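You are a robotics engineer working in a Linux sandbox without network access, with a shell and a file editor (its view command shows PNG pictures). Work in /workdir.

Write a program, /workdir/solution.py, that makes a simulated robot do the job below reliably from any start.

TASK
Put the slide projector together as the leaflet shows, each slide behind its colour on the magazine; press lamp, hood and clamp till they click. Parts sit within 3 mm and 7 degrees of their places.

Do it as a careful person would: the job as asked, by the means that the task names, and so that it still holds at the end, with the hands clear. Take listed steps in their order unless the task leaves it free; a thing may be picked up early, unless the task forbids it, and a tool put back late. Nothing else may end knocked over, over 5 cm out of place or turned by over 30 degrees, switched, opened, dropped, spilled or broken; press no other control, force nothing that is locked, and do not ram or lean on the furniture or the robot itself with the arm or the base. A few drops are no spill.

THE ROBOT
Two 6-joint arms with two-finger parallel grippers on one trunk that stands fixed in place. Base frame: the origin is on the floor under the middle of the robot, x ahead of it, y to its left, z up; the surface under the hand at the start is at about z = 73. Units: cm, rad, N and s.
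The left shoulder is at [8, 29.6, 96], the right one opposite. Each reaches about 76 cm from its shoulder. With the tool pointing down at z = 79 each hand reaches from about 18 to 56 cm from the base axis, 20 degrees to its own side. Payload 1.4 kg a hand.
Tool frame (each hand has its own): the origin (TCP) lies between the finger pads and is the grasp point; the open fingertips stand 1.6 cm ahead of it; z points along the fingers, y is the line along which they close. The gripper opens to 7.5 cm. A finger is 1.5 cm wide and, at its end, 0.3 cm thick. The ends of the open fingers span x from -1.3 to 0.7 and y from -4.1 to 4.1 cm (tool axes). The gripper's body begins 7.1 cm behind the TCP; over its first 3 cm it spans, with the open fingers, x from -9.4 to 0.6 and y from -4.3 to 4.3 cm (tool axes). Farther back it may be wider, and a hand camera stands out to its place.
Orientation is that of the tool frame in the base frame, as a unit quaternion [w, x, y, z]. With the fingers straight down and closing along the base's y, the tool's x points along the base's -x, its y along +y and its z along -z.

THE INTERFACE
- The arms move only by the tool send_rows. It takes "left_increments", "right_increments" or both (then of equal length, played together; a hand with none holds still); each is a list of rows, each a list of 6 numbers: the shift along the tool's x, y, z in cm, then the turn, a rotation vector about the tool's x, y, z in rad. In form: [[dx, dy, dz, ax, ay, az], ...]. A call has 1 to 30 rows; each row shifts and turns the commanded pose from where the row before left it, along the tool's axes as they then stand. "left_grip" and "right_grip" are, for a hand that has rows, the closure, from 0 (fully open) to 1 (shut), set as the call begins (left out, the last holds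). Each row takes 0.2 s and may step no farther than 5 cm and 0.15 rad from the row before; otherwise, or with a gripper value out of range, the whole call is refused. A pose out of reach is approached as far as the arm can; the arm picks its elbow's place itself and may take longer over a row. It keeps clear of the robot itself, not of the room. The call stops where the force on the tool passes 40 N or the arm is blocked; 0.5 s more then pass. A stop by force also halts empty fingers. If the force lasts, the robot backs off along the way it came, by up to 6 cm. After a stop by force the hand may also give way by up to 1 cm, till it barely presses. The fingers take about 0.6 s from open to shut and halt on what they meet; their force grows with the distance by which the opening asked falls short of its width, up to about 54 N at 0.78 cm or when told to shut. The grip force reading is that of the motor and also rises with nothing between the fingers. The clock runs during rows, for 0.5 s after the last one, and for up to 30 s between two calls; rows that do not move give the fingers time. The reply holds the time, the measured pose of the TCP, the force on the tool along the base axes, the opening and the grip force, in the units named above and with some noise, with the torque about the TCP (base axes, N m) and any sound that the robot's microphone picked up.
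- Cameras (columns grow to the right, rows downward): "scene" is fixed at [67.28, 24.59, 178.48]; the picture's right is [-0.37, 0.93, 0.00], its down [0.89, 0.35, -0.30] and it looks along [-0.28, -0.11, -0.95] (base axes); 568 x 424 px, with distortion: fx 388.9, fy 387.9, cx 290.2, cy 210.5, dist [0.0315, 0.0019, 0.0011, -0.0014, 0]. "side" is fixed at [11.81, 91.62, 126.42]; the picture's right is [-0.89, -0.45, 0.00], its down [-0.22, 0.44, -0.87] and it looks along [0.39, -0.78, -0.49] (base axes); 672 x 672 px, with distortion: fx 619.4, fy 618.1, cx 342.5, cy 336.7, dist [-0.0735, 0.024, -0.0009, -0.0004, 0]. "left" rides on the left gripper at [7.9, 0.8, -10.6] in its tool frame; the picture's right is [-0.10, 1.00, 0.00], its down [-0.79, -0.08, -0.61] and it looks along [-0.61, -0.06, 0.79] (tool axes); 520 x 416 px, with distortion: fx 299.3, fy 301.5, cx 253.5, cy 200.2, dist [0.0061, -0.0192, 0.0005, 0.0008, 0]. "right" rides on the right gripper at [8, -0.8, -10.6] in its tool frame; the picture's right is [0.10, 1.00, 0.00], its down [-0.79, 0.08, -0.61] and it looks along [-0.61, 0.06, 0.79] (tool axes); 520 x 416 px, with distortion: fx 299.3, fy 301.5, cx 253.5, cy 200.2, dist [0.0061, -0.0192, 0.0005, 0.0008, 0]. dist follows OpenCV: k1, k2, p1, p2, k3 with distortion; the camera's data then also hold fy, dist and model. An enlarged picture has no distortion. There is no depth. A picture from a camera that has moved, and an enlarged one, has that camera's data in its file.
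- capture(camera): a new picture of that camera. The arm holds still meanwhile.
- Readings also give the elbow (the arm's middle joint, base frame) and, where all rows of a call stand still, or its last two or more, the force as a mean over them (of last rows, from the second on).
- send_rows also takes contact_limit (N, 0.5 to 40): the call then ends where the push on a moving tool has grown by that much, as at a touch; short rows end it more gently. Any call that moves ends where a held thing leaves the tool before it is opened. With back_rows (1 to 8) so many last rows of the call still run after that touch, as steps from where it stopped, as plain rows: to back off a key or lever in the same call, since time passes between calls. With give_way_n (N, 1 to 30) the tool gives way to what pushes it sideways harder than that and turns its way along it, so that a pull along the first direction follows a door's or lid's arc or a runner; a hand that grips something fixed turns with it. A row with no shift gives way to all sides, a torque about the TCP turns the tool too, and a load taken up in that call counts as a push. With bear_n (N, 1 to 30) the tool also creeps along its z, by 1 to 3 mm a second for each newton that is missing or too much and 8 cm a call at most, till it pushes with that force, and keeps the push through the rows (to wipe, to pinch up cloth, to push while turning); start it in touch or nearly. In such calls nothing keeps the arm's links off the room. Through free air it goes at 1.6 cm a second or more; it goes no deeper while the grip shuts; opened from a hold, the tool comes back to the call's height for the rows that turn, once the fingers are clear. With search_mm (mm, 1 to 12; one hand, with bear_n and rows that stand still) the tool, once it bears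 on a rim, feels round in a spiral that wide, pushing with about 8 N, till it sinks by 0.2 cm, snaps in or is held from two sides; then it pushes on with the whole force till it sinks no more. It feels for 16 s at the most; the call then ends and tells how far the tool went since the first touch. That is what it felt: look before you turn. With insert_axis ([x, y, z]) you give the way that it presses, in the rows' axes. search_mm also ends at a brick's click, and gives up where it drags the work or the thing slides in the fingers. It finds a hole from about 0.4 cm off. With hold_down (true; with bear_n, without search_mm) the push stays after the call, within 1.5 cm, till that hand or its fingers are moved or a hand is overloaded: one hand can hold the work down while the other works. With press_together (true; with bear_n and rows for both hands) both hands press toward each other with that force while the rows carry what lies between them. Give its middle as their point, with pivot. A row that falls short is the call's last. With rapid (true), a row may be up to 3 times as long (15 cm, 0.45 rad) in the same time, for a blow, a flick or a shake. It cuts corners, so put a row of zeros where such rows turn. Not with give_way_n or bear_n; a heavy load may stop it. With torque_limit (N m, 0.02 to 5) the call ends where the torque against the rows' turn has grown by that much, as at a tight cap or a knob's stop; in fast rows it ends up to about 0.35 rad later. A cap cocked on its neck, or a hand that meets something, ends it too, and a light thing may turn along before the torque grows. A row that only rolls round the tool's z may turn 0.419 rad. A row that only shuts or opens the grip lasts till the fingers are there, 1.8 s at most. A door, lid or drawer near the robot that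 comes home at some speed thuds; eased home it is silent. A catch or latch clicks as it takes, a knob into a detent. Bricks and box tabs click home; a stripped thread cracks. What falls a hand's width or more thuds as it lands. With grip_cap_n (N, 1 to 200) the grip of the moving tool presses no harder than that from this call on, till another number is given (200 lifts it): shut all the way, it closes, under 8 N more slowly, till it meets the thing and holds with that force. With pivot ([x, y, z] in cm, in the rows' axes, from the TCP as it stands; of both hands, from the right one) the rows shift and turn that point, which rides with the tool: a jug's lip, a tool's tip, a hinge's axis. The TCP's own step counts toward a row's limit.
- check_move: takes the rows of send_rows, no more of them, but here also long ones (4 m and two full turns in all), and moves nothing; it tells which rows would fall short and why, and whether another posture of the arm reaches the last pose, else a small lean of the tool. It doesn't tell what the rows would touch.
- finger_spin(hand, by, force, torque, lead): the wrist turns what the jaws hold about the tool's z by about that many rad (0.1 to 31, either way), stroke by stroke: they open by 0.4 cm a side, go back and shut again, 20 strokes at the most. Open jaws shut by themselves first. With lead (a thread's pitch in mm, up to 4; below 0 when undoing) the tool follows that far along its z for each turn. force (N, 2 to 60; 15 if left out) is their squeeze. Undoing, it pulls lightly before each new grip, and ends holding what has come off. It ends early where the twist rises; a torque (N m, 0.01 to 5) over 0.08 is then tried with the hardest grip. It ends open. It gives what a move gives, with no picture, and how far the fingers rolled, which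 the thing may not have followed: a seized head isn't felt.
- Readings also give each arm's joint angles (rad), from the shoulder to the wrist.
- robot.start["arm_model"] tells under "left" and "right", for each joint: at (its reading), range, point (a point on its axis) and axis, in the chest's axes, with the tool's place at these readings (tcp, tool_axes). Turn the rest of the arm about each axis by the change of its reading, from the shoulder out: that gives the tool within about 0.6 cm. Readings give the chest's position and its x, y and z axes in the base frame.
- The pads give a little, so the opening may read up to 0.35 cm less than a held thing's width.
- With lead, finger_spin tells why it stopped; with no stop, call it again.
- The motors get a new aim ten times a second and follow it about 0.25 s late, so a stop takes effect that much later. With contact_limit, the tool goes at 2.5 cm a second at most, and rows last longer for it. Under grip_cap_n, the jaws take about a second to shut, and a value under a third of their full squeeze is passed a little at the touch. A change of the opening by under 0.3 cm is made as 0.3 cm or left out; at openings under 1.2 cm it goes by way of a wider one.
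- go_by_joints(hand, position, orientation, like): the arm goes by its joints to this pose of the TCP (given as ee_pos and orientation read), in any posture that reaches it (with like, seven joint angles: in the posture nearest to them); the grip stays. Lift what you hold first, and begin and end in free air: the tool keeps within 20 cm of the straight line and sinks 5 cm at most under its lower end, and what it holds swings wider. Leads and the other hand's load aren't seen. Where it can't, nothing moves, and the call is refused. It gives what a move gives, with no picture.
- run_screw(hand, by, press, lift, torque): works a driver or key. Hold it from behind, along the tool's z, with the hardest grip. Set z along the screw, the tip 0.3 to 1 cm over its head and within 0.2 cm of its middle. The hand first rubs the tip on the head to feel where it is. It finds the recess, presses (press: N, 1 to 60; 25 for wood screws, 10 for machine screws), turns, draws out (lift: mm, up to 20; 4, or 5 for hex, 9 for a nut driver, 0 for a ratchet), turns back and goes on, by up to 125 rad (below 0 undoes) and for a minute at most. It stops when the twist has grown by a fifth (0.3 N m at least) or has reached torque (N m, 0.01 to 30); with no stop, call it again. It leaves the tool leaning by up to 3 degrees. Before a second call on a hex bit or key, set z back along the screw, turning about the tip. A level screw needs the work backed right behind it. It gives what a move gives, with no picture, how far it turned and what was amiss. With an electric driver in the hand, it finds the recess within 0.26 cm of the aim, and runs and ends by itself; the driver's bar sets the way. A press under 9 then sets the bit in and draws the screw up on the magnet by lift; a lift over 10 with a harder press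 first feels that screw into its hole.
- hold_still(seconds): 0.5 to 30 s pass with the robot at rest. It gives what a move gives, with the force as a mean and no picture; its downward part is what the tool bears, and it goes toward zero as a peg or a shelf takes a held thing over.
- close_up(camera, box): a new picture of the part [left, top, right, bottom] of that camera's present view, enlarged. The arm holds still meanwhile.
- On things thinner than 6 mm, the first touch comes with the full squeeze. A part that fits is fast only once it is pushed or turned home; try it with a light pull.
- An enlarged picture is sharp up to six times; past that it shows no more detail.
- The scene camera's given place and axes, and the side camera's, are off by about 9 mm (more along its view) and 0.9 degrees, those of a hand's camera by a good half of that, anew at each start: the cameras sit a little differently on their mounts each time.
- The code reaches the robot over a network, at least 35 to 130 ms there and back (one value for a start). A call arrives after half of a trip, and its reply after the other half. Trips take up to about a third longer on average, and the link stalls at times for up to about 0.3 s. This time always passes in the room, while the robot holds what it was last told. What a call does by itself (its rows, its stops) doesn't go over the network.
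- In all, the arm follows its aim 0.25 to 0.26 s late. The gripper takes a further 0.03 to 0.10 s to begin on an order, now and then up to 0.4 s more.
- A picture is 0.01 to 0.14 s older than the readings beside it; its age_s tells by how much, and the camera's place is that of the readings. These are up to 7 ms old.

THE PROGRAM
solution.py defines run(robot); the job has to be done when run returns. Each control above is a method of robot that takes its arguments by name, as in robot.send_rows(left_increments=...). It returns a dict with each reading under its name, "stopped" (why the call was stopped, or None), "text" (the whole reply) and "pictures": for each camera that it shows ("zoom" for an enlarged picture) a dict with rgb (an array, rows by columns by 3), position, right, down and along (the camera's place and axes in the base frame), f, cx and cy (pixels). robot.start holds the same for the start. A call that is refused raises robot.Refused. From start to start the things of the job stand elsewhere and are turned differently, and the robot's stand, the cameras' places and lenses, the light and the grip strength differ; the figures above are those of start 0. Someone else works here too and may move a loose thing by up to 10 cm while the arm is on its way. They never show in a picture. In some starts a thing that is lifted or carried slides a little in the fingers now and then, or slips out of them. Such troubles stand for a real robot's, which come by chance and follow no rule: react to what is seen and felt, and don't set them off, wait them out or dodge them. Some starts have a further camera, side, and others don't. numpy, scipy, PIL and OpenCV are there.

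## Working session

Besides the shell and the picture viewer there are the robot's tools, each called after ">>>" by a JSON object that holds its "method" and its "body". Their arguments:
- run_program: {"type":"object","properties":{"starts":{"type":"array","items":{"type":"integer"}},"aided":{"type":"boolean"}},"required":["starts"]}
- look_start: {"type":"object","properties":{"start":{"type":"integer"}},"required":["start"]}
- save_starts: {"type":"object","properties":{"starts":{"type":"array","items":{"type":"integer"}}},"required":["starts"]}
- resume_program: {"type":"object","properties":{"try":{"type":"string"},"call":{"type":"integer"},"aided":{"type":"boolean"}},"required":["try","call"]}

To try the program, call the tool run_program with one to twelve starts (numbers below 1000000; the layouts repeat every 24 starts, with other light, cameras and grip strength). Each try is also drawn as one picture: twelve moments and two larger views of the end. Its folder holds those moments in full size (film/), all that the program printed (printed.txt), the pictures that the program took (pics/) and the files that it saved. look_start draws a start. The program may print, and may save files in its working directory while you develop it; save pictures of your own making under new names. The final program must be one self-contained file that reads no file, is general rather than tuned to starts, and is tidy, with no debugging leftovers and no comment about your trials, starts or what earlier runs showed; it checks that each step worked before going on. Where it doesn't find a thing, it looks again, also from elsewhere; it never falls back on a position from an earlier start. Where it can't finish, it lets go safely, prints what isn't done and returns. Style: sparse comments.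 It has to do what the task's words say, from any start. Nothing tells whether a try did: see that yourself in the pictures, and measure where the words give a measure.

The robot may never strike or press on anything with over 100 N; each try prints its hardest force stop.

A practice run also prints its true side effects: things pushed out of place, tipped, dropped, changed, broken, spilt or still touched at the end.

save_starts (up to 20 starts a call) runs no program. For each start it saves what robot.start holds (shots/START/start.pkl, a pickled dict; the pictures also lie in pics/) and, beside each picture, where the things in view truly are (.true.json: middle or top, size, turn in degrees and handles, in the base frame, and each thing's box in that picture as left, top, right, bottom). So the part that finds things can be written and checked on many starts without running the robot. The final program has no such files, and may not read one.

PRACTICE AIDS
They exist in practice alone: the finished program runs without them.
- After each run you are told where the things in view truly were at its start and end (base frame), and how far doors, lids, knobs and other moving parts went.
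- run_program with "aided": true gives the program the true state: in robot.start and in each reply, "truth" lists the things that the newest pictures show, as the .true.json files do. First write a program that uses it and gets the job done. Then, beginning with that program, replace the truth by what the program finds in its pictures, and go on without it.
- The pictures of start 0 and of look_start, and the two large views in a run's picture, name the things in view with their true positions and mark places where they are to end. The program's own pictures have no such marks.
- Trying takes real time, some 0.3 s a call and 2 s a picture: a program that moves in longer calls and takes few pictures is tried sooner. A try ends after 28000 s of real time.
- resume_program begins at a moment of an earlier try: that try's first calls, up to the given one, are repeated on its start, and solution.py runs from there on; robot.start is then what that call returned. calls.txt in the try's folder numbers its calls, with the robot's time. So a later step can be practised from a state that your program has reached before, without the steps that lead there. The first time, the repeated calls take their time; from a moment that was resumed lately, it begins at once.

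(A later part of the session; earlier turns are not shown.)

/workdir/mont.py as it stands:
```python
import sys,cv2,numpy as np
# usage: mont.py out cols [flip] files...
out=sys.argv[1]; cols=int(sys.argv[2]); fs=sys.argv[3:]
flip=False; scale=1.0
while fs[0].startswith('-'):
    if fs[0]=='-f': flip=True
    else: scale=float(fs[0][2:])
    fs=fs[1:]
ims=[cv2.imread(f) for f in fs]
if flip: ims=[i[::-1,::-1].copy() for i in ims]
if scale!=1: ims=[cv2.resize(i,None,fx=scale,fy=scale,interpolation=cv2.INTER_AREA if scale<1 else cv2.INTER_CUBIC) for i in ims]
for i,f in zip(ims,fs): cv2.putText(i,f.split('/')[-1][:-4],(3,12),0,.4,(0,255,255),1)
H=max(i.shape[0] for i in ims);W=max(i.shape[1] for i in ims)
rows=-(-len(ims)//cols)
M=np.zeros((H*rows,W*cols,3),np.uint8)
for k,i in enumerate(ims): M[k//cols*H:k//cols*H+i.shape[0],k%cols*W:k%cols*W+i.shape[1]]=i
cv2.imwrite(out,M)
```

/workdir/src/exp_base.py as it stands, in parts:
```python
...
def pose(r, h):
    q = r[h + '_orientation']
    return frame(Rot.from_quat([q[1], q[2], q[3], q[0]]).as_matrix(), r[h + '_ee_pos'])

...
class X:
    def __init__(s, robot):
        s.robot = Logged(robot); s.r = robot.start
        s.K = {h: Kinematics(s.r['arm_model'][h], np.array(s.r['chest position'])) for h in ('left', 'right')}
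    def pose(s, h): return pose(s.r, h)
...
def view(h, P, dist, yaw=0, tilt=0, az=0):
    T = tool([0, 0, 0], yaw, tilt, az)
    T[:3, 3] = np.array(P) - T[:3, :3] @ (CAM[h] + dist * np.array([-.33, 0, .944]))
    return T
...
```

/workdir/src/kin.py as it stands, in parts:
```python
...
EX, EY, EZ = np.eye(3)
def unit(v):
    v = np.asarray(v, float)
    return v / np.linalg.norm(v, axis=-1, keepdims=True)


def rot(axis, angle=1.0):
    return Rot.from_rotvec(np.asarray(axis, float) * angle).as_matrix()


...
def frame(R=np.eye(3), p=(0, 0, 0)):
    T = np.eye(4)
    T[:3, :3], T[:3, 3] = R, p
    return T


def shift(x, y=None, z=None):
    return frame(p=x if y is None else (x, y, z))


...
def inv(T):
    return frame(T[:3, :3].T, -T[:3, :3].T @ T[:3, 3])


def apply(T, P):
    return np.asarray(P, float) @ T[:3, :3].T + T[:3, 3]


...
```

```bash
cd /workdir
P=runs/008_start2/pics; python3 mont.py v/a.png 2 -s1.3 $P/017_zoom.png $P/021_zoom.png $P/026_zoom.png $P/032_zoom.png;  python3 mont.py v/b.png 4 -f -s0.9 $P/039_zoom.png $P/044_zoom.png $P/049_zoom.png $P/053_zoom.png $P/063_zoom.png $P/067_zoom.png $P/077_zoom.png $P/081_zoom.png $P/086_zoom.png $P/091_zoom.png $P/097_zoom.png $P/101_zoom.png $P/111_zoom.png $P/116_zoom.png $P/121_zoom.png $P/127_zoom.png $P/132_zoom.png $P/136_zoom.png $P/141_zoom.png $P/107_zoom.png
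```

```text
(no output)
```

View /workdir/v/a.png

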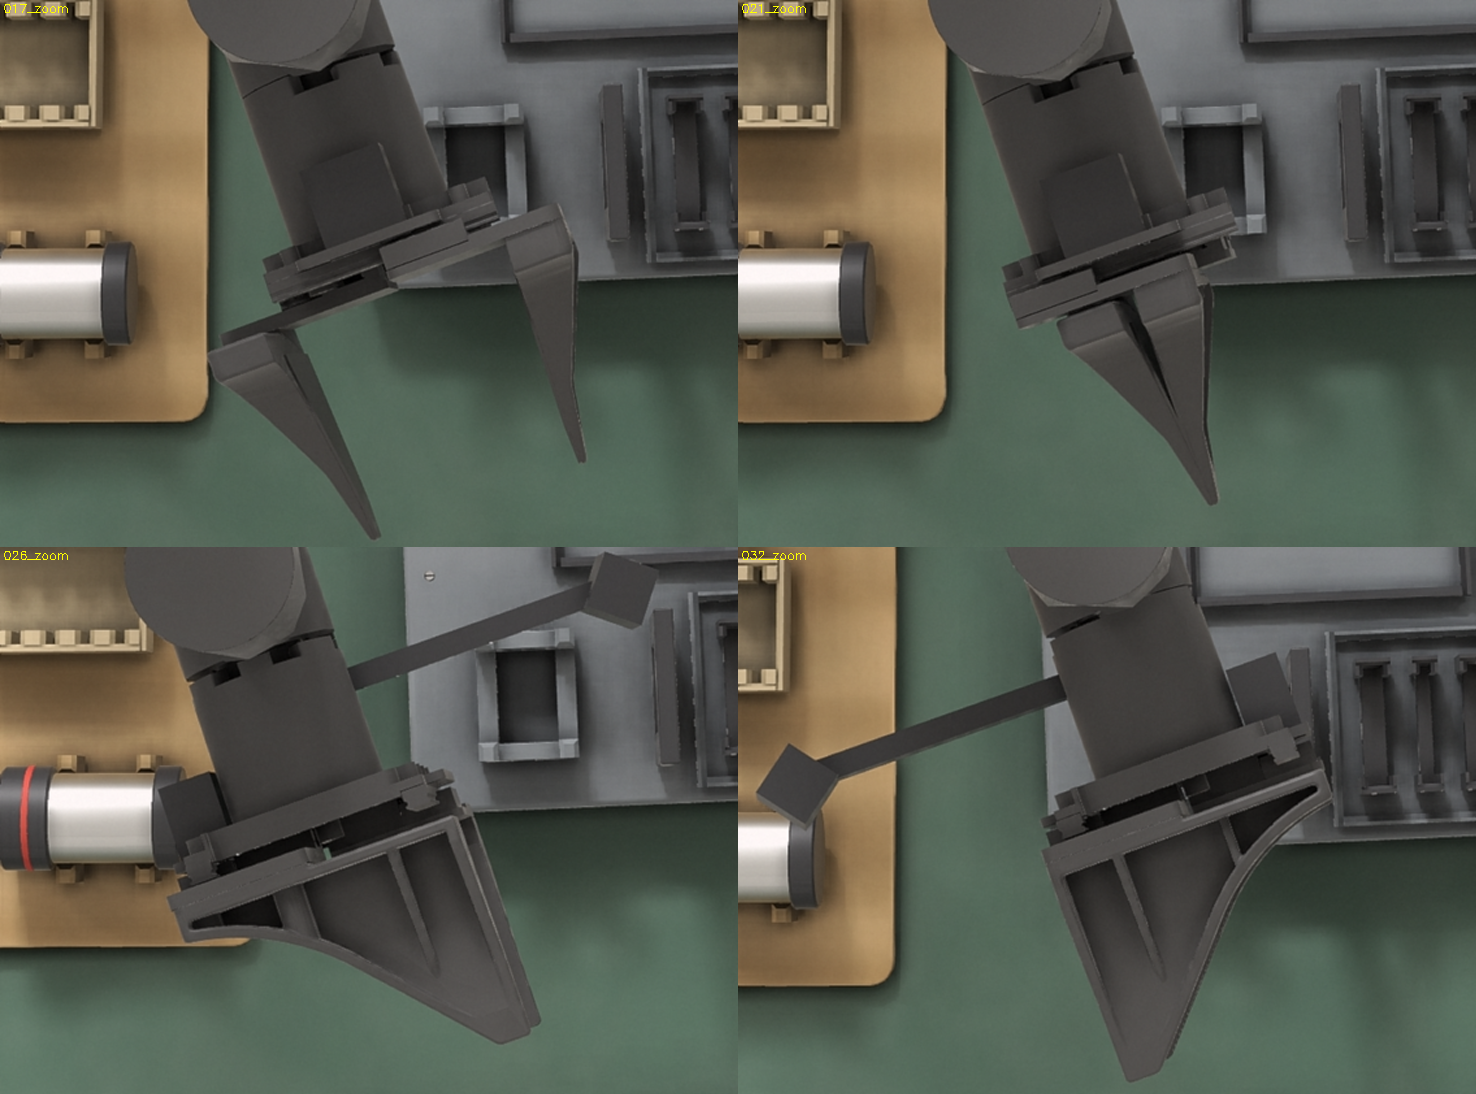

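View /workdir/v/b.png

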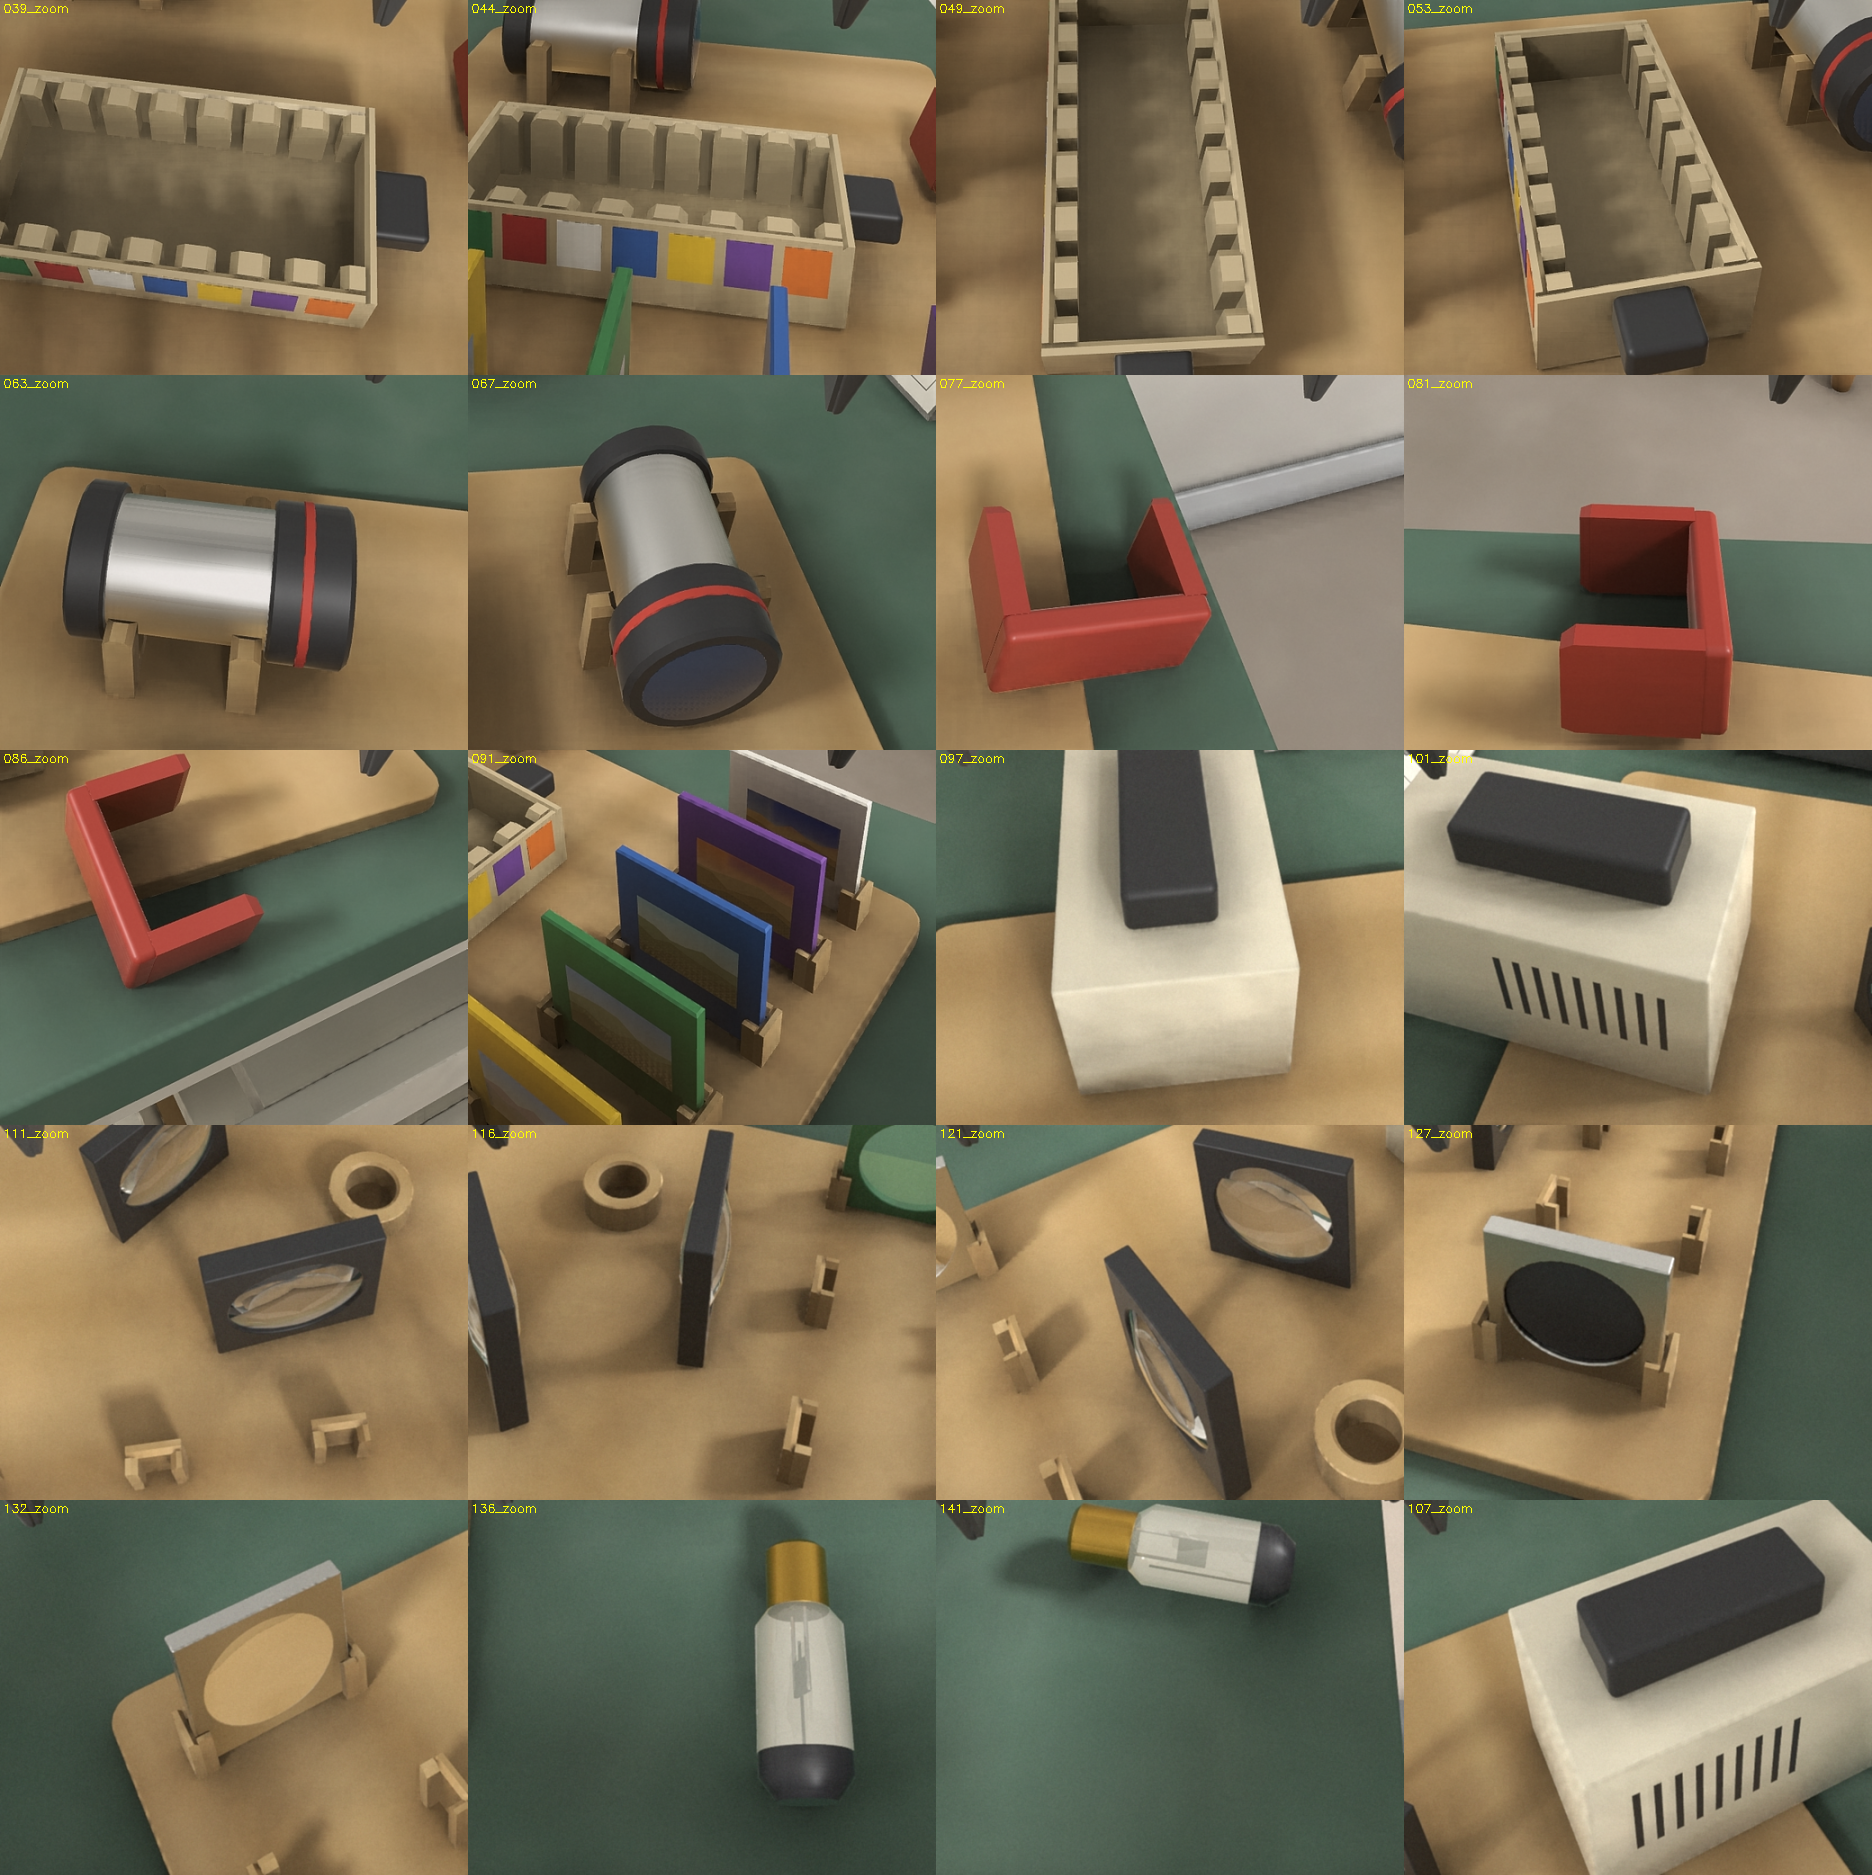

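```bash
cd /workdir; cat > dev.py <<'EOF'
import sys, json, pickle, glob, os
sys.path.insert(0, '/workdir/src')
import numpy as np, cv2
np.set_printoptions(precision=3, suppress=True, linewidth=170)
from kin import *
def loadpic(path):
    path = path.replace('.png', '')
    d = {k: np.array(v) if isinstance(v, list) else v for k, v in json.load(open(path + '.json')).items()}
    d['rgb'] = cv2.imread(path + '.png')[:, :, ::-1].copy()
    return d
def loadlog(run):
    out = []
    with open(run + '/log.pkl', 'rb') as f:
        while True:
            try: out.append(pickle.load(f))
            except EOFError: return out
def camT(p): return frame(Rot.from_matrix(np.stack([p['right'], p['down'], p['along']], 1)).as_matrix(), p['position'])
def pproj(p, P, T=None):
    Q = apply(inv(camT(p) if T is None else T), P)
    return Q[..., :2] / Q[..., 2:] * p['f'] + [p['cx'], p['cy']]
def rect(p, F, u0, u1, v0, v1, s=50, T=None, gamma=.7, grid=1):
    U, V = np.meshgrid(np.arange(u0, u1, 1 / s), np.arange(v1, v0, -1 / s))
    px = pproj(p, apply(F, np.stack([U, V, 0 * U], -1)), T).astype(np.float32)
    im = cv2.remap(p['rgb'], px[..., 0], px[..., 1], cv2.INTER_CUBIC)[:, :, ::-1]
    im = (255 * (im / 255.) ** gamma).astype(np.uint8).copy()
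    for u in np.arange(np.ceil(u0), u1, grid):
        for v in np.arange(np.ceil(v0), v1, grid):
            cv2.drawMarker(im, (int(round((u - u0) * s)), int(round((v1 - v) * s))), (0, 255, 255) if u and v else (0, 0, 255), cv2.MARKER_CROSS, 5)
        cv2.putText(im, '%d' % u, (int((u - u0) * s) - 5, 12), 0, .4, (255, 0, 255))
    for v in np.arange(np.ceil(v0), v1, grid): cv2.putText(im, '%d' % v, (2, int((v1 - v) * s) + 4), 0, .4, (255, 0, 255))
    return im
def tile(ims, cols):
    H = max(i.shape[0] for i in ims); W = max(i.shape[1] for i in ims)
    M = np.zeros((H * -(-len(ims) // cols), W * cols, 3), np.uint8)
    for k, i in enumerate(ims): M[k // cols * H:k // cols * H + i.shape[0], k % cols * W:k % cols * W + i.shape[1]] = i
    return M
EOF
python3 - <<'EOF'
from dev import *
p=loadpic('runs/008_start2/pics/005_zoom')
F=frame(rot(EZ,np.radians(-92)),[46.5,-2.1,75.4])
cv2.imwrite('v/a.png',rect(p,F,-16,16,-11,11,45))
EOF
```

```text
(no output)
```

View /workdir/v/a.png

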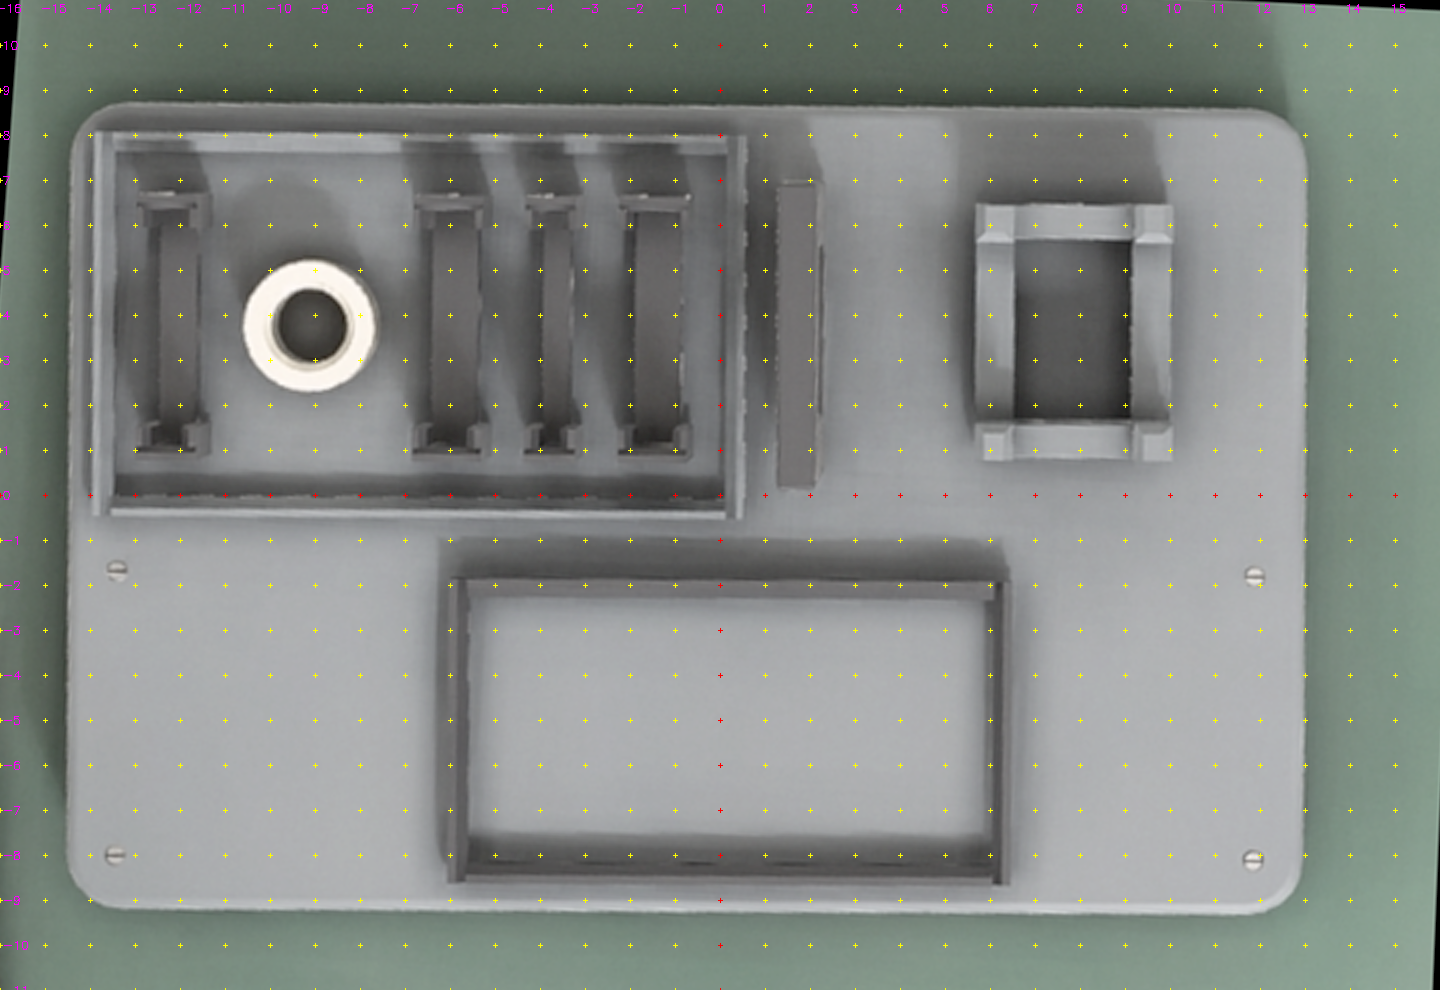

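```bash
cd /workdir; cat > src/shape.py <<'EOF'


class Solid:
    """A convex body lofted through rings of points. Edges: 'all', 'outline' (rounded bodies) or 'none'."""

    def __init__(self, rings, paint, edges='all'):
        V = np.array(rings, float)
        m, n = V.shape[:2]
        N = np.roll(V, -1, 1)
        normals = np.concatenate([np.cross(N[1:] - V[:-1], V[1:] - N[:-1]).reshape(-1, 3), np.cross(V[[0, -1]], N[[0, -1]]).sum(1)])
        points = np.concatenate([V[:-1].reshape(-1, 3), V[[0, -1], 0]])
        self.points = V.reshape(-1, 3)
        normals = unit(normals)
        normals *= np.sign(((points - self.points.mean(0)) * normals).sum(1))[:, None]
        self.normals, self.offsets = normals, (normals @ self.points.T).max(1)
        side = np.arange((m - 1) * n).reshape(m - 1, n)
        faces = np.vstack([np.full(n, side.size), side, np.full(n, side.size + 1)])
        self.a = np.concatenate([self.points, V[:-1].reshape(-1, 3)])
        self.b = np.concatenate([N.reshape(-1, 3), V[1:].reshape(-1, 3)])
        self.n1 = normals[np.concatenate([faces[:-1].ravel(), side.ravel()])]
        self.n2 = normals[np.concatenate([faces[1:].ravel(), np.roll(side, 1, 1).ravel()])]
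        self.crease = ((self.n1 * self.n2).sum(1) < 0.88) & (edges == 'all')
        self.paint, self.drawn = paint, edges != 'none'


def lift(outline, z, axis=2):
    ring = np.column_stack([outline, np.full(len(outline), z)])
    return ring[:, [[2, 0, 1], [0, 2, 1], [0, 1, 2]][axis]]


def rectangle(x0, x1, y0, y1, radius=0.0, steps=4):
    (x0, x1), (y0, y1) = sorted((x0, x1)), sorted((y0, y1))
    if not radius:
        return np.array([[x1, y1], [x0, y1], [x0, y0], [x1, y0]])
    a = np.linspace(0, np.pi / 2, steps)
    corners = rectangle(x0 + radius, x1 - radius, y0 + radius, y1 - radius)
    return np.vstack([c + radius * np.column_stack([np.cos(a + k * np.pi / 2), np.sin(a + k * np.pi / 2)]) for k, c in enumerate(corners)])


def circle(radius, centre=(0, 0), n=24):
    a = np.arange(n) * 2 * np.pi / n
    return radius * np.column_stack([np.cos(a), np.sin(a)]) + centre


def prism(outline, lo, hi, paint, axis=2, edges='all'):
    return Solid([lift(outline, lo, axis), lift(outline, hi, axis)], paint, edges)


def box(x0, x1, y0, y1, z0, z1, paint, edges='all'):
    return prism(rectangle(x0, x1, y0, y1), z0, z1, paint, 2, edges)


def bevelled(x0, x1, y0, y1, z0, z1, depth, cuts, paint):
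    """A box whose end at z1 is drawn in by cuts = (at x0, at x1, at y0, at y1) over the last depth."""
    sx, sy, sz = np.sign([x1 - x0, y1 - y0, z1 - z0])
    foot, top = rectangle(x0, x1, y0, y1), rectangle(x0 + sx * cuts[0], x1 - sx * cuts[1], y0 + sy * cuts[2], y1 - sy * cuts[3])
    return Solid([lift(foot, z0), lift(foot, z1 - sz * depth), lift(top, z1)], paint)


def rounded(x0, x1, y0, y1, z0, z1, corner, fillet, paint, foot=True, steps=3):
    a = np.linspace(0, np.pi / 2, 3)
    levels = [(z0 + fillet * (1 - np.cos(t)), fillet * (1 - np.sin(t))) for t in a] if foot else [(z0, 0)]
    levels += [(z1 - fillet * (1 - np.sin(t)), fillet * (1 - np.cos(t))) for t in a]
    return Solid([lift(rectangle(x0 + d, x1 - d, y0 + d, y1 - d, max(corner - d, 0.02), steps), z) for z, d in levels], paint, 'outline')


def lathe(profile, paint, axis=2, centre=(0, 0), edges='all'):
    return Solid([lift(circle(r, centre), z, axis) for z, r in profile], paint, edges)


class Model:
    def __init__(self, solids):
        self.solids = solids
        drawn = [(k, s) for k, s in enumerate(solids) if s.drawn] or [(0, solids[0])]
        for name in ('a', 'b', 'n1', 'n2', 'crease'):
            setattr(self, name, np.concatenate([getattr(s, name) for _, s in drawn]))
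        self.owner = np.concatenate([np.full(len(s.a), k) for k, s in drawn])
        self.low = np.array([s.points.min(0) for s in solids])
        self.high = np.array([s.points.max(0) for s in solids])
        self.points = np.concatenate([s.points for s in solids])
        self.centre = (self.low.min(0) + self.high.max(0)) / 2
        self.radius = np.linalg.norm(self.points - self.centre, axis=1).max()


def cast(origin, rays, scene):
    """First hits of unit rays on a list of (model, pose): range, model, solid, paint and normal."""
    n = len(rays)
    reach, normal = np.full(n, 1e4), np.zeros((n, 3))
    which, solid, paint = np.full(n, -1), np.full(n, -1), np.zeros(n, int)
    for k, (model, T) in enumerate(scene):
        o, D = (origin - T[:3, 3]) @ T[:3, :3], rays @ T[:3, :3]
        c = model.centre - o
        near = np.flatnonzero(c @ c - (D @ c) ** 2 < model.radius ** 2)
        if not len(near):
            continue
        slope = (1 / (D[near] + 1e-9)).astype(np.float32)
        enter, leave = -np.inf, np.inf
        for i in range(3):
            t0 = (model.low[:, i] - o[i] - 1e-3).astype(np.float32)[:, None] * slope[:, i]
            t1 = (model.high[:, i] - o[i] + 1e-3).astype(np.float32)[:, None] * slope[:, i]
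            enter, leave = np.maximum(enter, np.minimum(t0, t1)), np.minimum(leave, np.maximum(t0, t1))
        inside = (enter < leave) & (leave > 0) & (enter < reach[near])
        for j in np.flatnonzero(inside.any(1)):
            s, i = model.solids[j], near[inside[j]]
            along = D[i] @ s.normals.T + 1e-12
            t = (s.offsets - s.normals @ o) / along
            front = np.where(along < 0, t, -np.inf)
            face, first = front.argmax(1), front.max(1)
            hit = (first < np.where(along > 0, t, np.inf).min(1)) & (first > 0) & (first < reach[i] - 1e-4)
            i = i[hit]
            reach[i], which[i], solid[i], paint[i], normal[i] = first[hit], k, j, PAINTS[s.paint], s.normals[face[hit]] @ T[:3, :3].T
    return reach, which, solid, paint, normal
EOF
cat > src/models.py <<'EOF'


COLOURS = {
    'unknown': (110, 110, 110), 'glass': (130, 125, 110), 'table': (62, 92, 76), 'wood': (165, 128, 80), 'deck': (108, 114, 122),
    'dark': (50, 50, 53), 'finger': (62, 62, 62), 'china': (215, 212, 198), 'cream': (190, 183, 158), 'beige': (165, 152, 118),
    'steel': (170, 170, 168), 'brass': (150, 110, 35), 'bulb': (175, 178, 165), 'scarlet': (165, 55, 45), 'filter': (60, 125, 72),
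    'paper': (200, 196, 184), 'red': (175, 45, 45), 'orange': (215, 110, 40), 'yellow': (210, 175, 50), 'green': (50, 135, 70),
    'blue': (45, 90, 170), 'purple': (110, 55, 140), 'white': (205, 200, 192),
}
PAINTS = {name: k for k, name in enumerate(COLOURS)}


def projector_model(p):
    deck, y = p['deck'], p['axis']
    out = [rounded(-13.5, 13.5, -8.8, 8.8, 0, deck, p['corner'], p['fillet'], 'deck', steps=6)]
    for name in ('mirror', 'c1', 'filter', 'c2'):
        x, half = p[name], p['w_' + name.strip('12')]
        wall, top, cut = p['wall'], deck + p['post'], p['cut']
        out.append(box(x - half, x + half, y - p['half'], y + p['half'], deck, deck + p['bar'], 'dark'))
        for s in (-1, 1):
            inner = y + s * p['half']
            out.append(bevelled(x - half - wall, x + half + wall, inner, inner + s * wall, deck, top, p['cutz'], (0, 0, cut, 0), 'dark'))
            for t in (-1, 1):
                out.append(bevelled(x + t * half, x + t * (half + wall), y + s * p['lip'], inner, deck, top, p['cutz'], (cut, 0, 0, 0), 'dark'))
    x, top = p['socket'], deck + p['socket_h']
    out.append(lathe([(deck, p['socket_r']), (top - p['socket_c'], p['socket_r']), (top, p['socket_r'] - p['socket_c'])], 'china', centre=(x, y)))
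    out.append(lathe([(top, p['mouth']), (top + 0.005, p['mouth'])], 'glass', centre=(x, y)))
    x0, x1, w = p['gate'] - p['gate_t'], p['gate'] + p['gate_t'], p['gate_w']
    out += [rounded(x0, x1, y - w, y + w, deck, deck + p['gate_lo'], 0.12, 0.12, 'dark'), rounded(x0, x1, y - w, y + w, deck + p['gate_hi'], 9.6, 0.12, 0.12, 'dark')]
    out += [rounded(x0, x1, *sorted((y + s * p['gate_in'], y + s * w)), deck + p['gate_lo'], deck + p['gate_hi'], 0.12, 0.12, 'dark') for s in (-1, 1)]
    x = p['cradle']
    for s in (-1, 1):
        out.append(box(x - p['cr_xi'], x + p['cr_xi'], y + s * p['cr_yi'], y + s * p['cr_yo'], deck, deck + p['cr_side'], 'deck'))
        for t in (-1, 1):
            out.append(bevelled(x + t * p['cr_xi'], x + t * p['cr_xo'], y + s * p['cr_yi'], y + s * p['cr_yo'], deck, deck + p['cr_post'], p['cr_cz'], (p['cr_cx'], p['cr_cx2'], p['cr_cy'], 0), 'deck'))
            outline = [(y, deck), (y + s * p['cr_yi'], deck), (y + s * p['cr_yi'], deck + p['cr_v1']), (y, deck + p['cr_v0'])]
            out.append(prism(np.array(outline), x + t * p['cr_xi'], x + t * p['cr_xo'], 'deck', 0))
    for n, paint, cy in (('rim', 'deck', y), ('well', 'dark', p['well_y'])):
        cx, a, b, t, h, c, cz = [p[n + k] for k in ('_x', '_a', '_b', '_t', '_h', '_c', '_cz')]
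        for s in (-1, 1):
            out.append(bevelled(cx + s * a, cx + s * (a + t), cy - b - t, cy + b + t, deck, deck + h, cz, (c, 0, 0, 0), paint))
            out.append(bevelled(cx - a, cx + a, cy + s * b, cy + s * (b + t), deck, deck + h, cz, (0, 0, c, 0), paint))
    for s in (-1, 1):
        for v in (p['screw_y0'], p['screw_y1']):
            out.append(lathe([(deck, p['screw_r']), (deck + 0.05, p['screw_r'])], 'steel', centre=(s * p['screw_x'], v)))
    return Model(out)


P_PROJ = dict(deck=2.4, axis=4.0, corner=1.5, fillet=.35, mirror=-11.2, c1=-5.2, filter=-3.0, c2=-0.8, w_mirror=.4, w_c=.45, w_filter=.25, wall=.3, post=2.8, cut=.2, cutz=.25,
              half=2.55, lip=2.1, bar=1.0, socket=-8.2, socket_h=1.6, socket_r=1.4, socket_c=.06, mouth=.95, gate=2.5, gate_t=.4, gate_w=3.2, gate_lo=1.8, gate_hi=5.6, gate_in=1.8,
              cradle=8.5, cr_xi=1.3, cr_xo=2.1, cr_yi=2.0, cr_yo=2.7, cr_side=2.0, cr_post=3.3, cr_cz=.3, cr_cx=.2, cr_cx2=.1, cr_cy=.2, cr_v1=1.9, cr_v0=1.6,
              rim_x=-5.85, rim_a=6.7, rim_b=3.8, rim_t=.4, rim_h=.7, rim_c=.25, rim_cz=.3, well_x=.9, well_y=-4.9, well_a=5.75, well_b=2.9, well_t=.4, well_h=.7, well_c=.25, well_cz=.3,
              screw_x=12.4, screw_y0=-7.7, screw_y1=-1.45, screw_r=.22)
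TABLE = Model([box(-100, 100, -100, 100, -1, 0, 'table', 'none')])
EOF
cat > src/see.py <<'EOF'


import cv2
from scipy.ndimage import gaussian_filter1d, maximum_filter1d

TONE = np.log(np.array(list(COLOURS.values())) + 25.0)
VAGUE = np.isin(list(COLOURS), ('unknown', 'glass', 'steel'))


def moved(T, delta, pivot):
    """T shifted by delta[:3] and turned by delta[3:] about the world point pivot."""
    R = rot(delta[3:])
    return frame(R, pivot + delta[:3] - R @ pivot) @ T


def sample(image, uv):
    flat = uv.reshape(-1, 2).astype(np.float32)
    flat = np.concatenate([flat, np.zeros((-len(flat) % 512, 2), np.float32)]).reshape(-1, 512, 2)
    out = cv2.remap(image, flat[..., 0], flat[..., 1], cv2.INTER_LINEAR, borderMode=cv2.BORDER_REPLICATE)
    return out.reshape(-1, *image.shape[2:])[:uv.size // 2].reshape(*uv.shape[:-1], *image.shape[2:])


class View:
    """An undistorted picture with the pose of its camera."""

    def __init__(self, picture, pose):
        self.rgb, self.pose = picture['rgb'], pose
        self.f, self.c = float(picture['f']), np.array([picture['cx'], picture['cy']], float)
        self.size = np.array(self.rgb.shape[1::-1])
        self.log = np.log(cv2.GaussianBlur(self.rgb.astype(np.float32), (0, 0), 0.8) + 25)

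    @property
    def eye(self):
        return self.pose[:3, 3]

    def depth(self, P):
        return (P - self.eye) @ self.pose[:3, 2]

    def project(self, P):
        Q = (P - self.eye) @ self.pose[:3, :3]
        return Q[..., :2] / np.maximum(Q[..., 2:], 1e-3) * self.f + self.c

    def rays(self, uv):
        return unit(np.concatenate([(uv - self.c) / self.f, np.ones(uv.shape[:-1] + (1,))], -1)) @ self.pose[:3, :3].T

    def holds(self, uv, margin=3):
        return ((uv >= margin) & (uv <= self.size - 1 - margin)).all(-1)

    def cast(self, uv, scene):
        return cast(self.eye, self.rays(uv), scene)


class Edges:
    """Points along the edges of a model that a view should show, with the step in colour expected at each."""

    def __init__(self, view, model, T, others=(), spacing=6.0, limit=900, gap=1.5):
        eye = apply(inv(T), view.eye)
        f1, f2 = ((eye - model.a) * model.n1).sum(1) > 0, ((eye - model.a) * model.n2).sum(1) > 0
        A, B = apply(T, model.a), apply(T, model.b)
        index = np.flatnonzero(((f1 != f2) | (model.crease & f1)) & (view.depth(A) > 1) & (view.depth(B) > 1))
        length = np.minimum(np.linalg.norm(view.project(A[index]) - view.project(B[index]), axis=1), 2000)
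        ends = np.cumsum(length)
        at = np.arange(spacing / 2, ends[-1] if len(ends) else 0, spacing)
        k = np.searchsorted(ends, at)
        index, part = index[k], 1 - (ends[k] - at) / length[k]
        P = A[index] + (B - A)[index] * part[:, None]
        keep = np.flatnonzero(view.holds(view.project(P), 5))
        keep = keep[np.linspace(0, len(keep) - 1, min(len(keep), 2 * limit)).astype(int)]
        self.index, self.part, self.model = index[keep], part[keep], model
        P, uv, normal = self.place(view, T)
        n = len(P)
        reach, which, solid, paint, facing = [x.reshape(2, n, *x.shape[1:]) for x in view.cast(np.concatenate([uv - gap * normal, uv + gap * normal]), [(model, T), *others])]
        distance = np.linalg.norm(P - view.eye, axis=1)
        slack = 0.03 + 8 * gap * distance / view.f
        own = (which == 0) & (solid == model.owner[self.index]) & (np.abs(reach - distance) < slack)
        seen = own.any(0) & (reach > distance - slack).all(0)
        tone = TONE[paint] + 0.22 * (facing[..., 2:] - 1) * (which >= 0)[..., None]
        step = tone[1] - tone[0]
        size = np.linalg.norm(step, axis=1) / np.sqrt(3)
        vague = VAGUE[paint].any(0)
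        same = (paint[0] == paint[1]) & ~vague
        seen &= ~(same & ((facing[0] * facing[1]).sum(1) > 0.9))
        self.weight = np.where(same, 0.4, np.where(vague, 0.7, 1.0))
        self.step = np.where((~vague & ~same & (size > 0.2))[:, None], step / (3 * size[:, None] ** 2 + 1e-9) ** 0.5, 0)
        self.paint, self.own = paint.T, own.T
        keep = np.flatnonzero(seen)
        self.select(keep[np.linspace(0, len(keep) - 1, min(len(keep), limit)).astype(int)])

    def select(self, keep):
        for name in ('index', 'part', 'weight', 'step', 'paint', 'own'):
            setattr(self, name, getattr(self, name)[keep])

    def place(self, view, T, model=None):
        model = model or self.model
        A, B = model.a[self.index], model.b[self.index]
        P = apply(T, A + (B - A) * self.part[:, None])
        uv = view.project(P)
        t = view.project(P + 0.01 * unit(B - A) @ T[:3, :3].T) - uv
        return P, uv, unit(np.column_stack([-t[:, 1], t[:, 0]]) + 1e-12)

    def profiles(self, view, uv, normal, reach):
        """How much each place along the normals, out to reach pixels, looks like the expected edge (0 to 1)."""
        offsets = np.arange(-reach - 1, reach + 2)[None, :, None] * normal[:, None]
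        along = 2.0 * np.column_stack([normal[:, 1], -normal[:, 0]])[:, None]
        left, middle, right = [sample(view.log, uv[:, None] + offsets + s * along) for s in (-1, 0, 1)]
        mean = (left + middle + right) / 3
        strength = self.strength((mean[:, 2:] - mean[:, :-2]) / 2, (right - left)[:, 1:-1] / 4)
        return strength * view.holds(uv[:, None] + offsets[:, 1:-1], 1)

    def strength(self, across, along):
        signed = np.einsum('nkc,nc->nk', across, self.step.astype(np.float32))
        free = ~self.step.any(1)[:, None]
        g = np.where(free, np.sqrt((across ** 2).sum(-1)), signed) - 0.6 * np.sqrt((along ** 2).sum(-1)) - 0.004
        g = np.maximum(g, 0)
        return g / (g + 0.05)


def jacobian(view, P, normal, pivot):
    Q = (P - view.eye) @ view.pose[:3, :3]
    g = np.column_stack([normal, -(normal * Q[:, :2]).sum(1) / Q[:, 2]]) * (view.f / Q[:, 2:]) @ view.pose[:3, :3].T
    return np.hstack([g, np.cross(P - pivot, g)])


def peaks(profile, count=3):
    """Sub-pixel places and heights of the highest peaks of each profile."""
    a, b, c = profile[:, :-2], profile[:, 1:-1], profile[:, 2:]
    height = np.where((b >= a) & (b > c), b, 0)
    place = np.arange(b.shape[1]) - (b.shape[1] - 1) / 2 + np.clip(0.5 * (a - c) / np.minimum(a - 2 * b + c, -1e-6), -0.5, 0.5)
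    best = np.argsort(-height, 1)[:, :count]
    return np.take_along_axis(place, best, 1), np.take_along_axis(height, best, 1)


def nearest(place, height, predicted, width):
    fit = height * np.exp(-0.5 * ((place - predicted[:, None]) / width) ** 2)
    k = fit.argmax(1)[:, None]
    return np.take_along_axis(place, k, 1)[:, 0], np.take_along_axis(fit, k, 1)[:, 0]
EOF
cat > lib.py <<'EOF'
from dev import *
for _f in ('shape', 'models', 'see'):
    exec(compile(open(f'/workdir/src/{_f}.py').read(), f'/workdir/src/{_f}.py', 'exec'))
def getview(path, T=None):
    p = loadpic(path); return View(p, camT(p) if T is None else T)
def draw(view, items, others=(), s=1.5, gamma=.7, flip=False, spacing=2.5, label=''):
    im = cv2.resize((255 * (view.rgb[:, :, ::-1] / 255.) ** gamma).astype(np.uint8), None, fx=s, fy=s, interpolation=cv2.INTER_CUBIC)
    for k, (m, T) in enumerate(items):
        e = Edges(view, m, T, list(others) + [x for j, x in enumerate(items) if j != k], spacing, 6000, 1.0)
        uv = ((e.place(view, T)[1] + .5) * s - .5).round().astype(int)
        im[uv[:, 1], uv[:, 0]] = np.where(e.weight[:, None] > .5, [(0, 0, 255), (255, 0, 255), (255, 255, 0)][k % 3], (0, 255, 255))
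    if flip: im = im[::-1, ::-1].copy()
    cv2.putText(im, label, (3, 12), 0, .45, (0, 255, 255), 1)
    return im
EOF
python3 - <<'EOF'
from lib import *
import time
M=projector_model(P_PROJ); T=frame(rot(EZ,np.radians(-90)),[44.5,6,73])
ims=[]
t=time.time()
for n in ('011','021','025','030','034','044'):
    v=getview(f'runs/007_start15/pics/{n}_zoom')
    ims.append(draw(v,[(M,T)],[(TABLE,shift(50,0,73))],s=1,flip=True))
print(time.time()-t)
cv2.imwrite('v/a.png',tile(ims,3))
EOF
```

```text
0.2724792957305908
```

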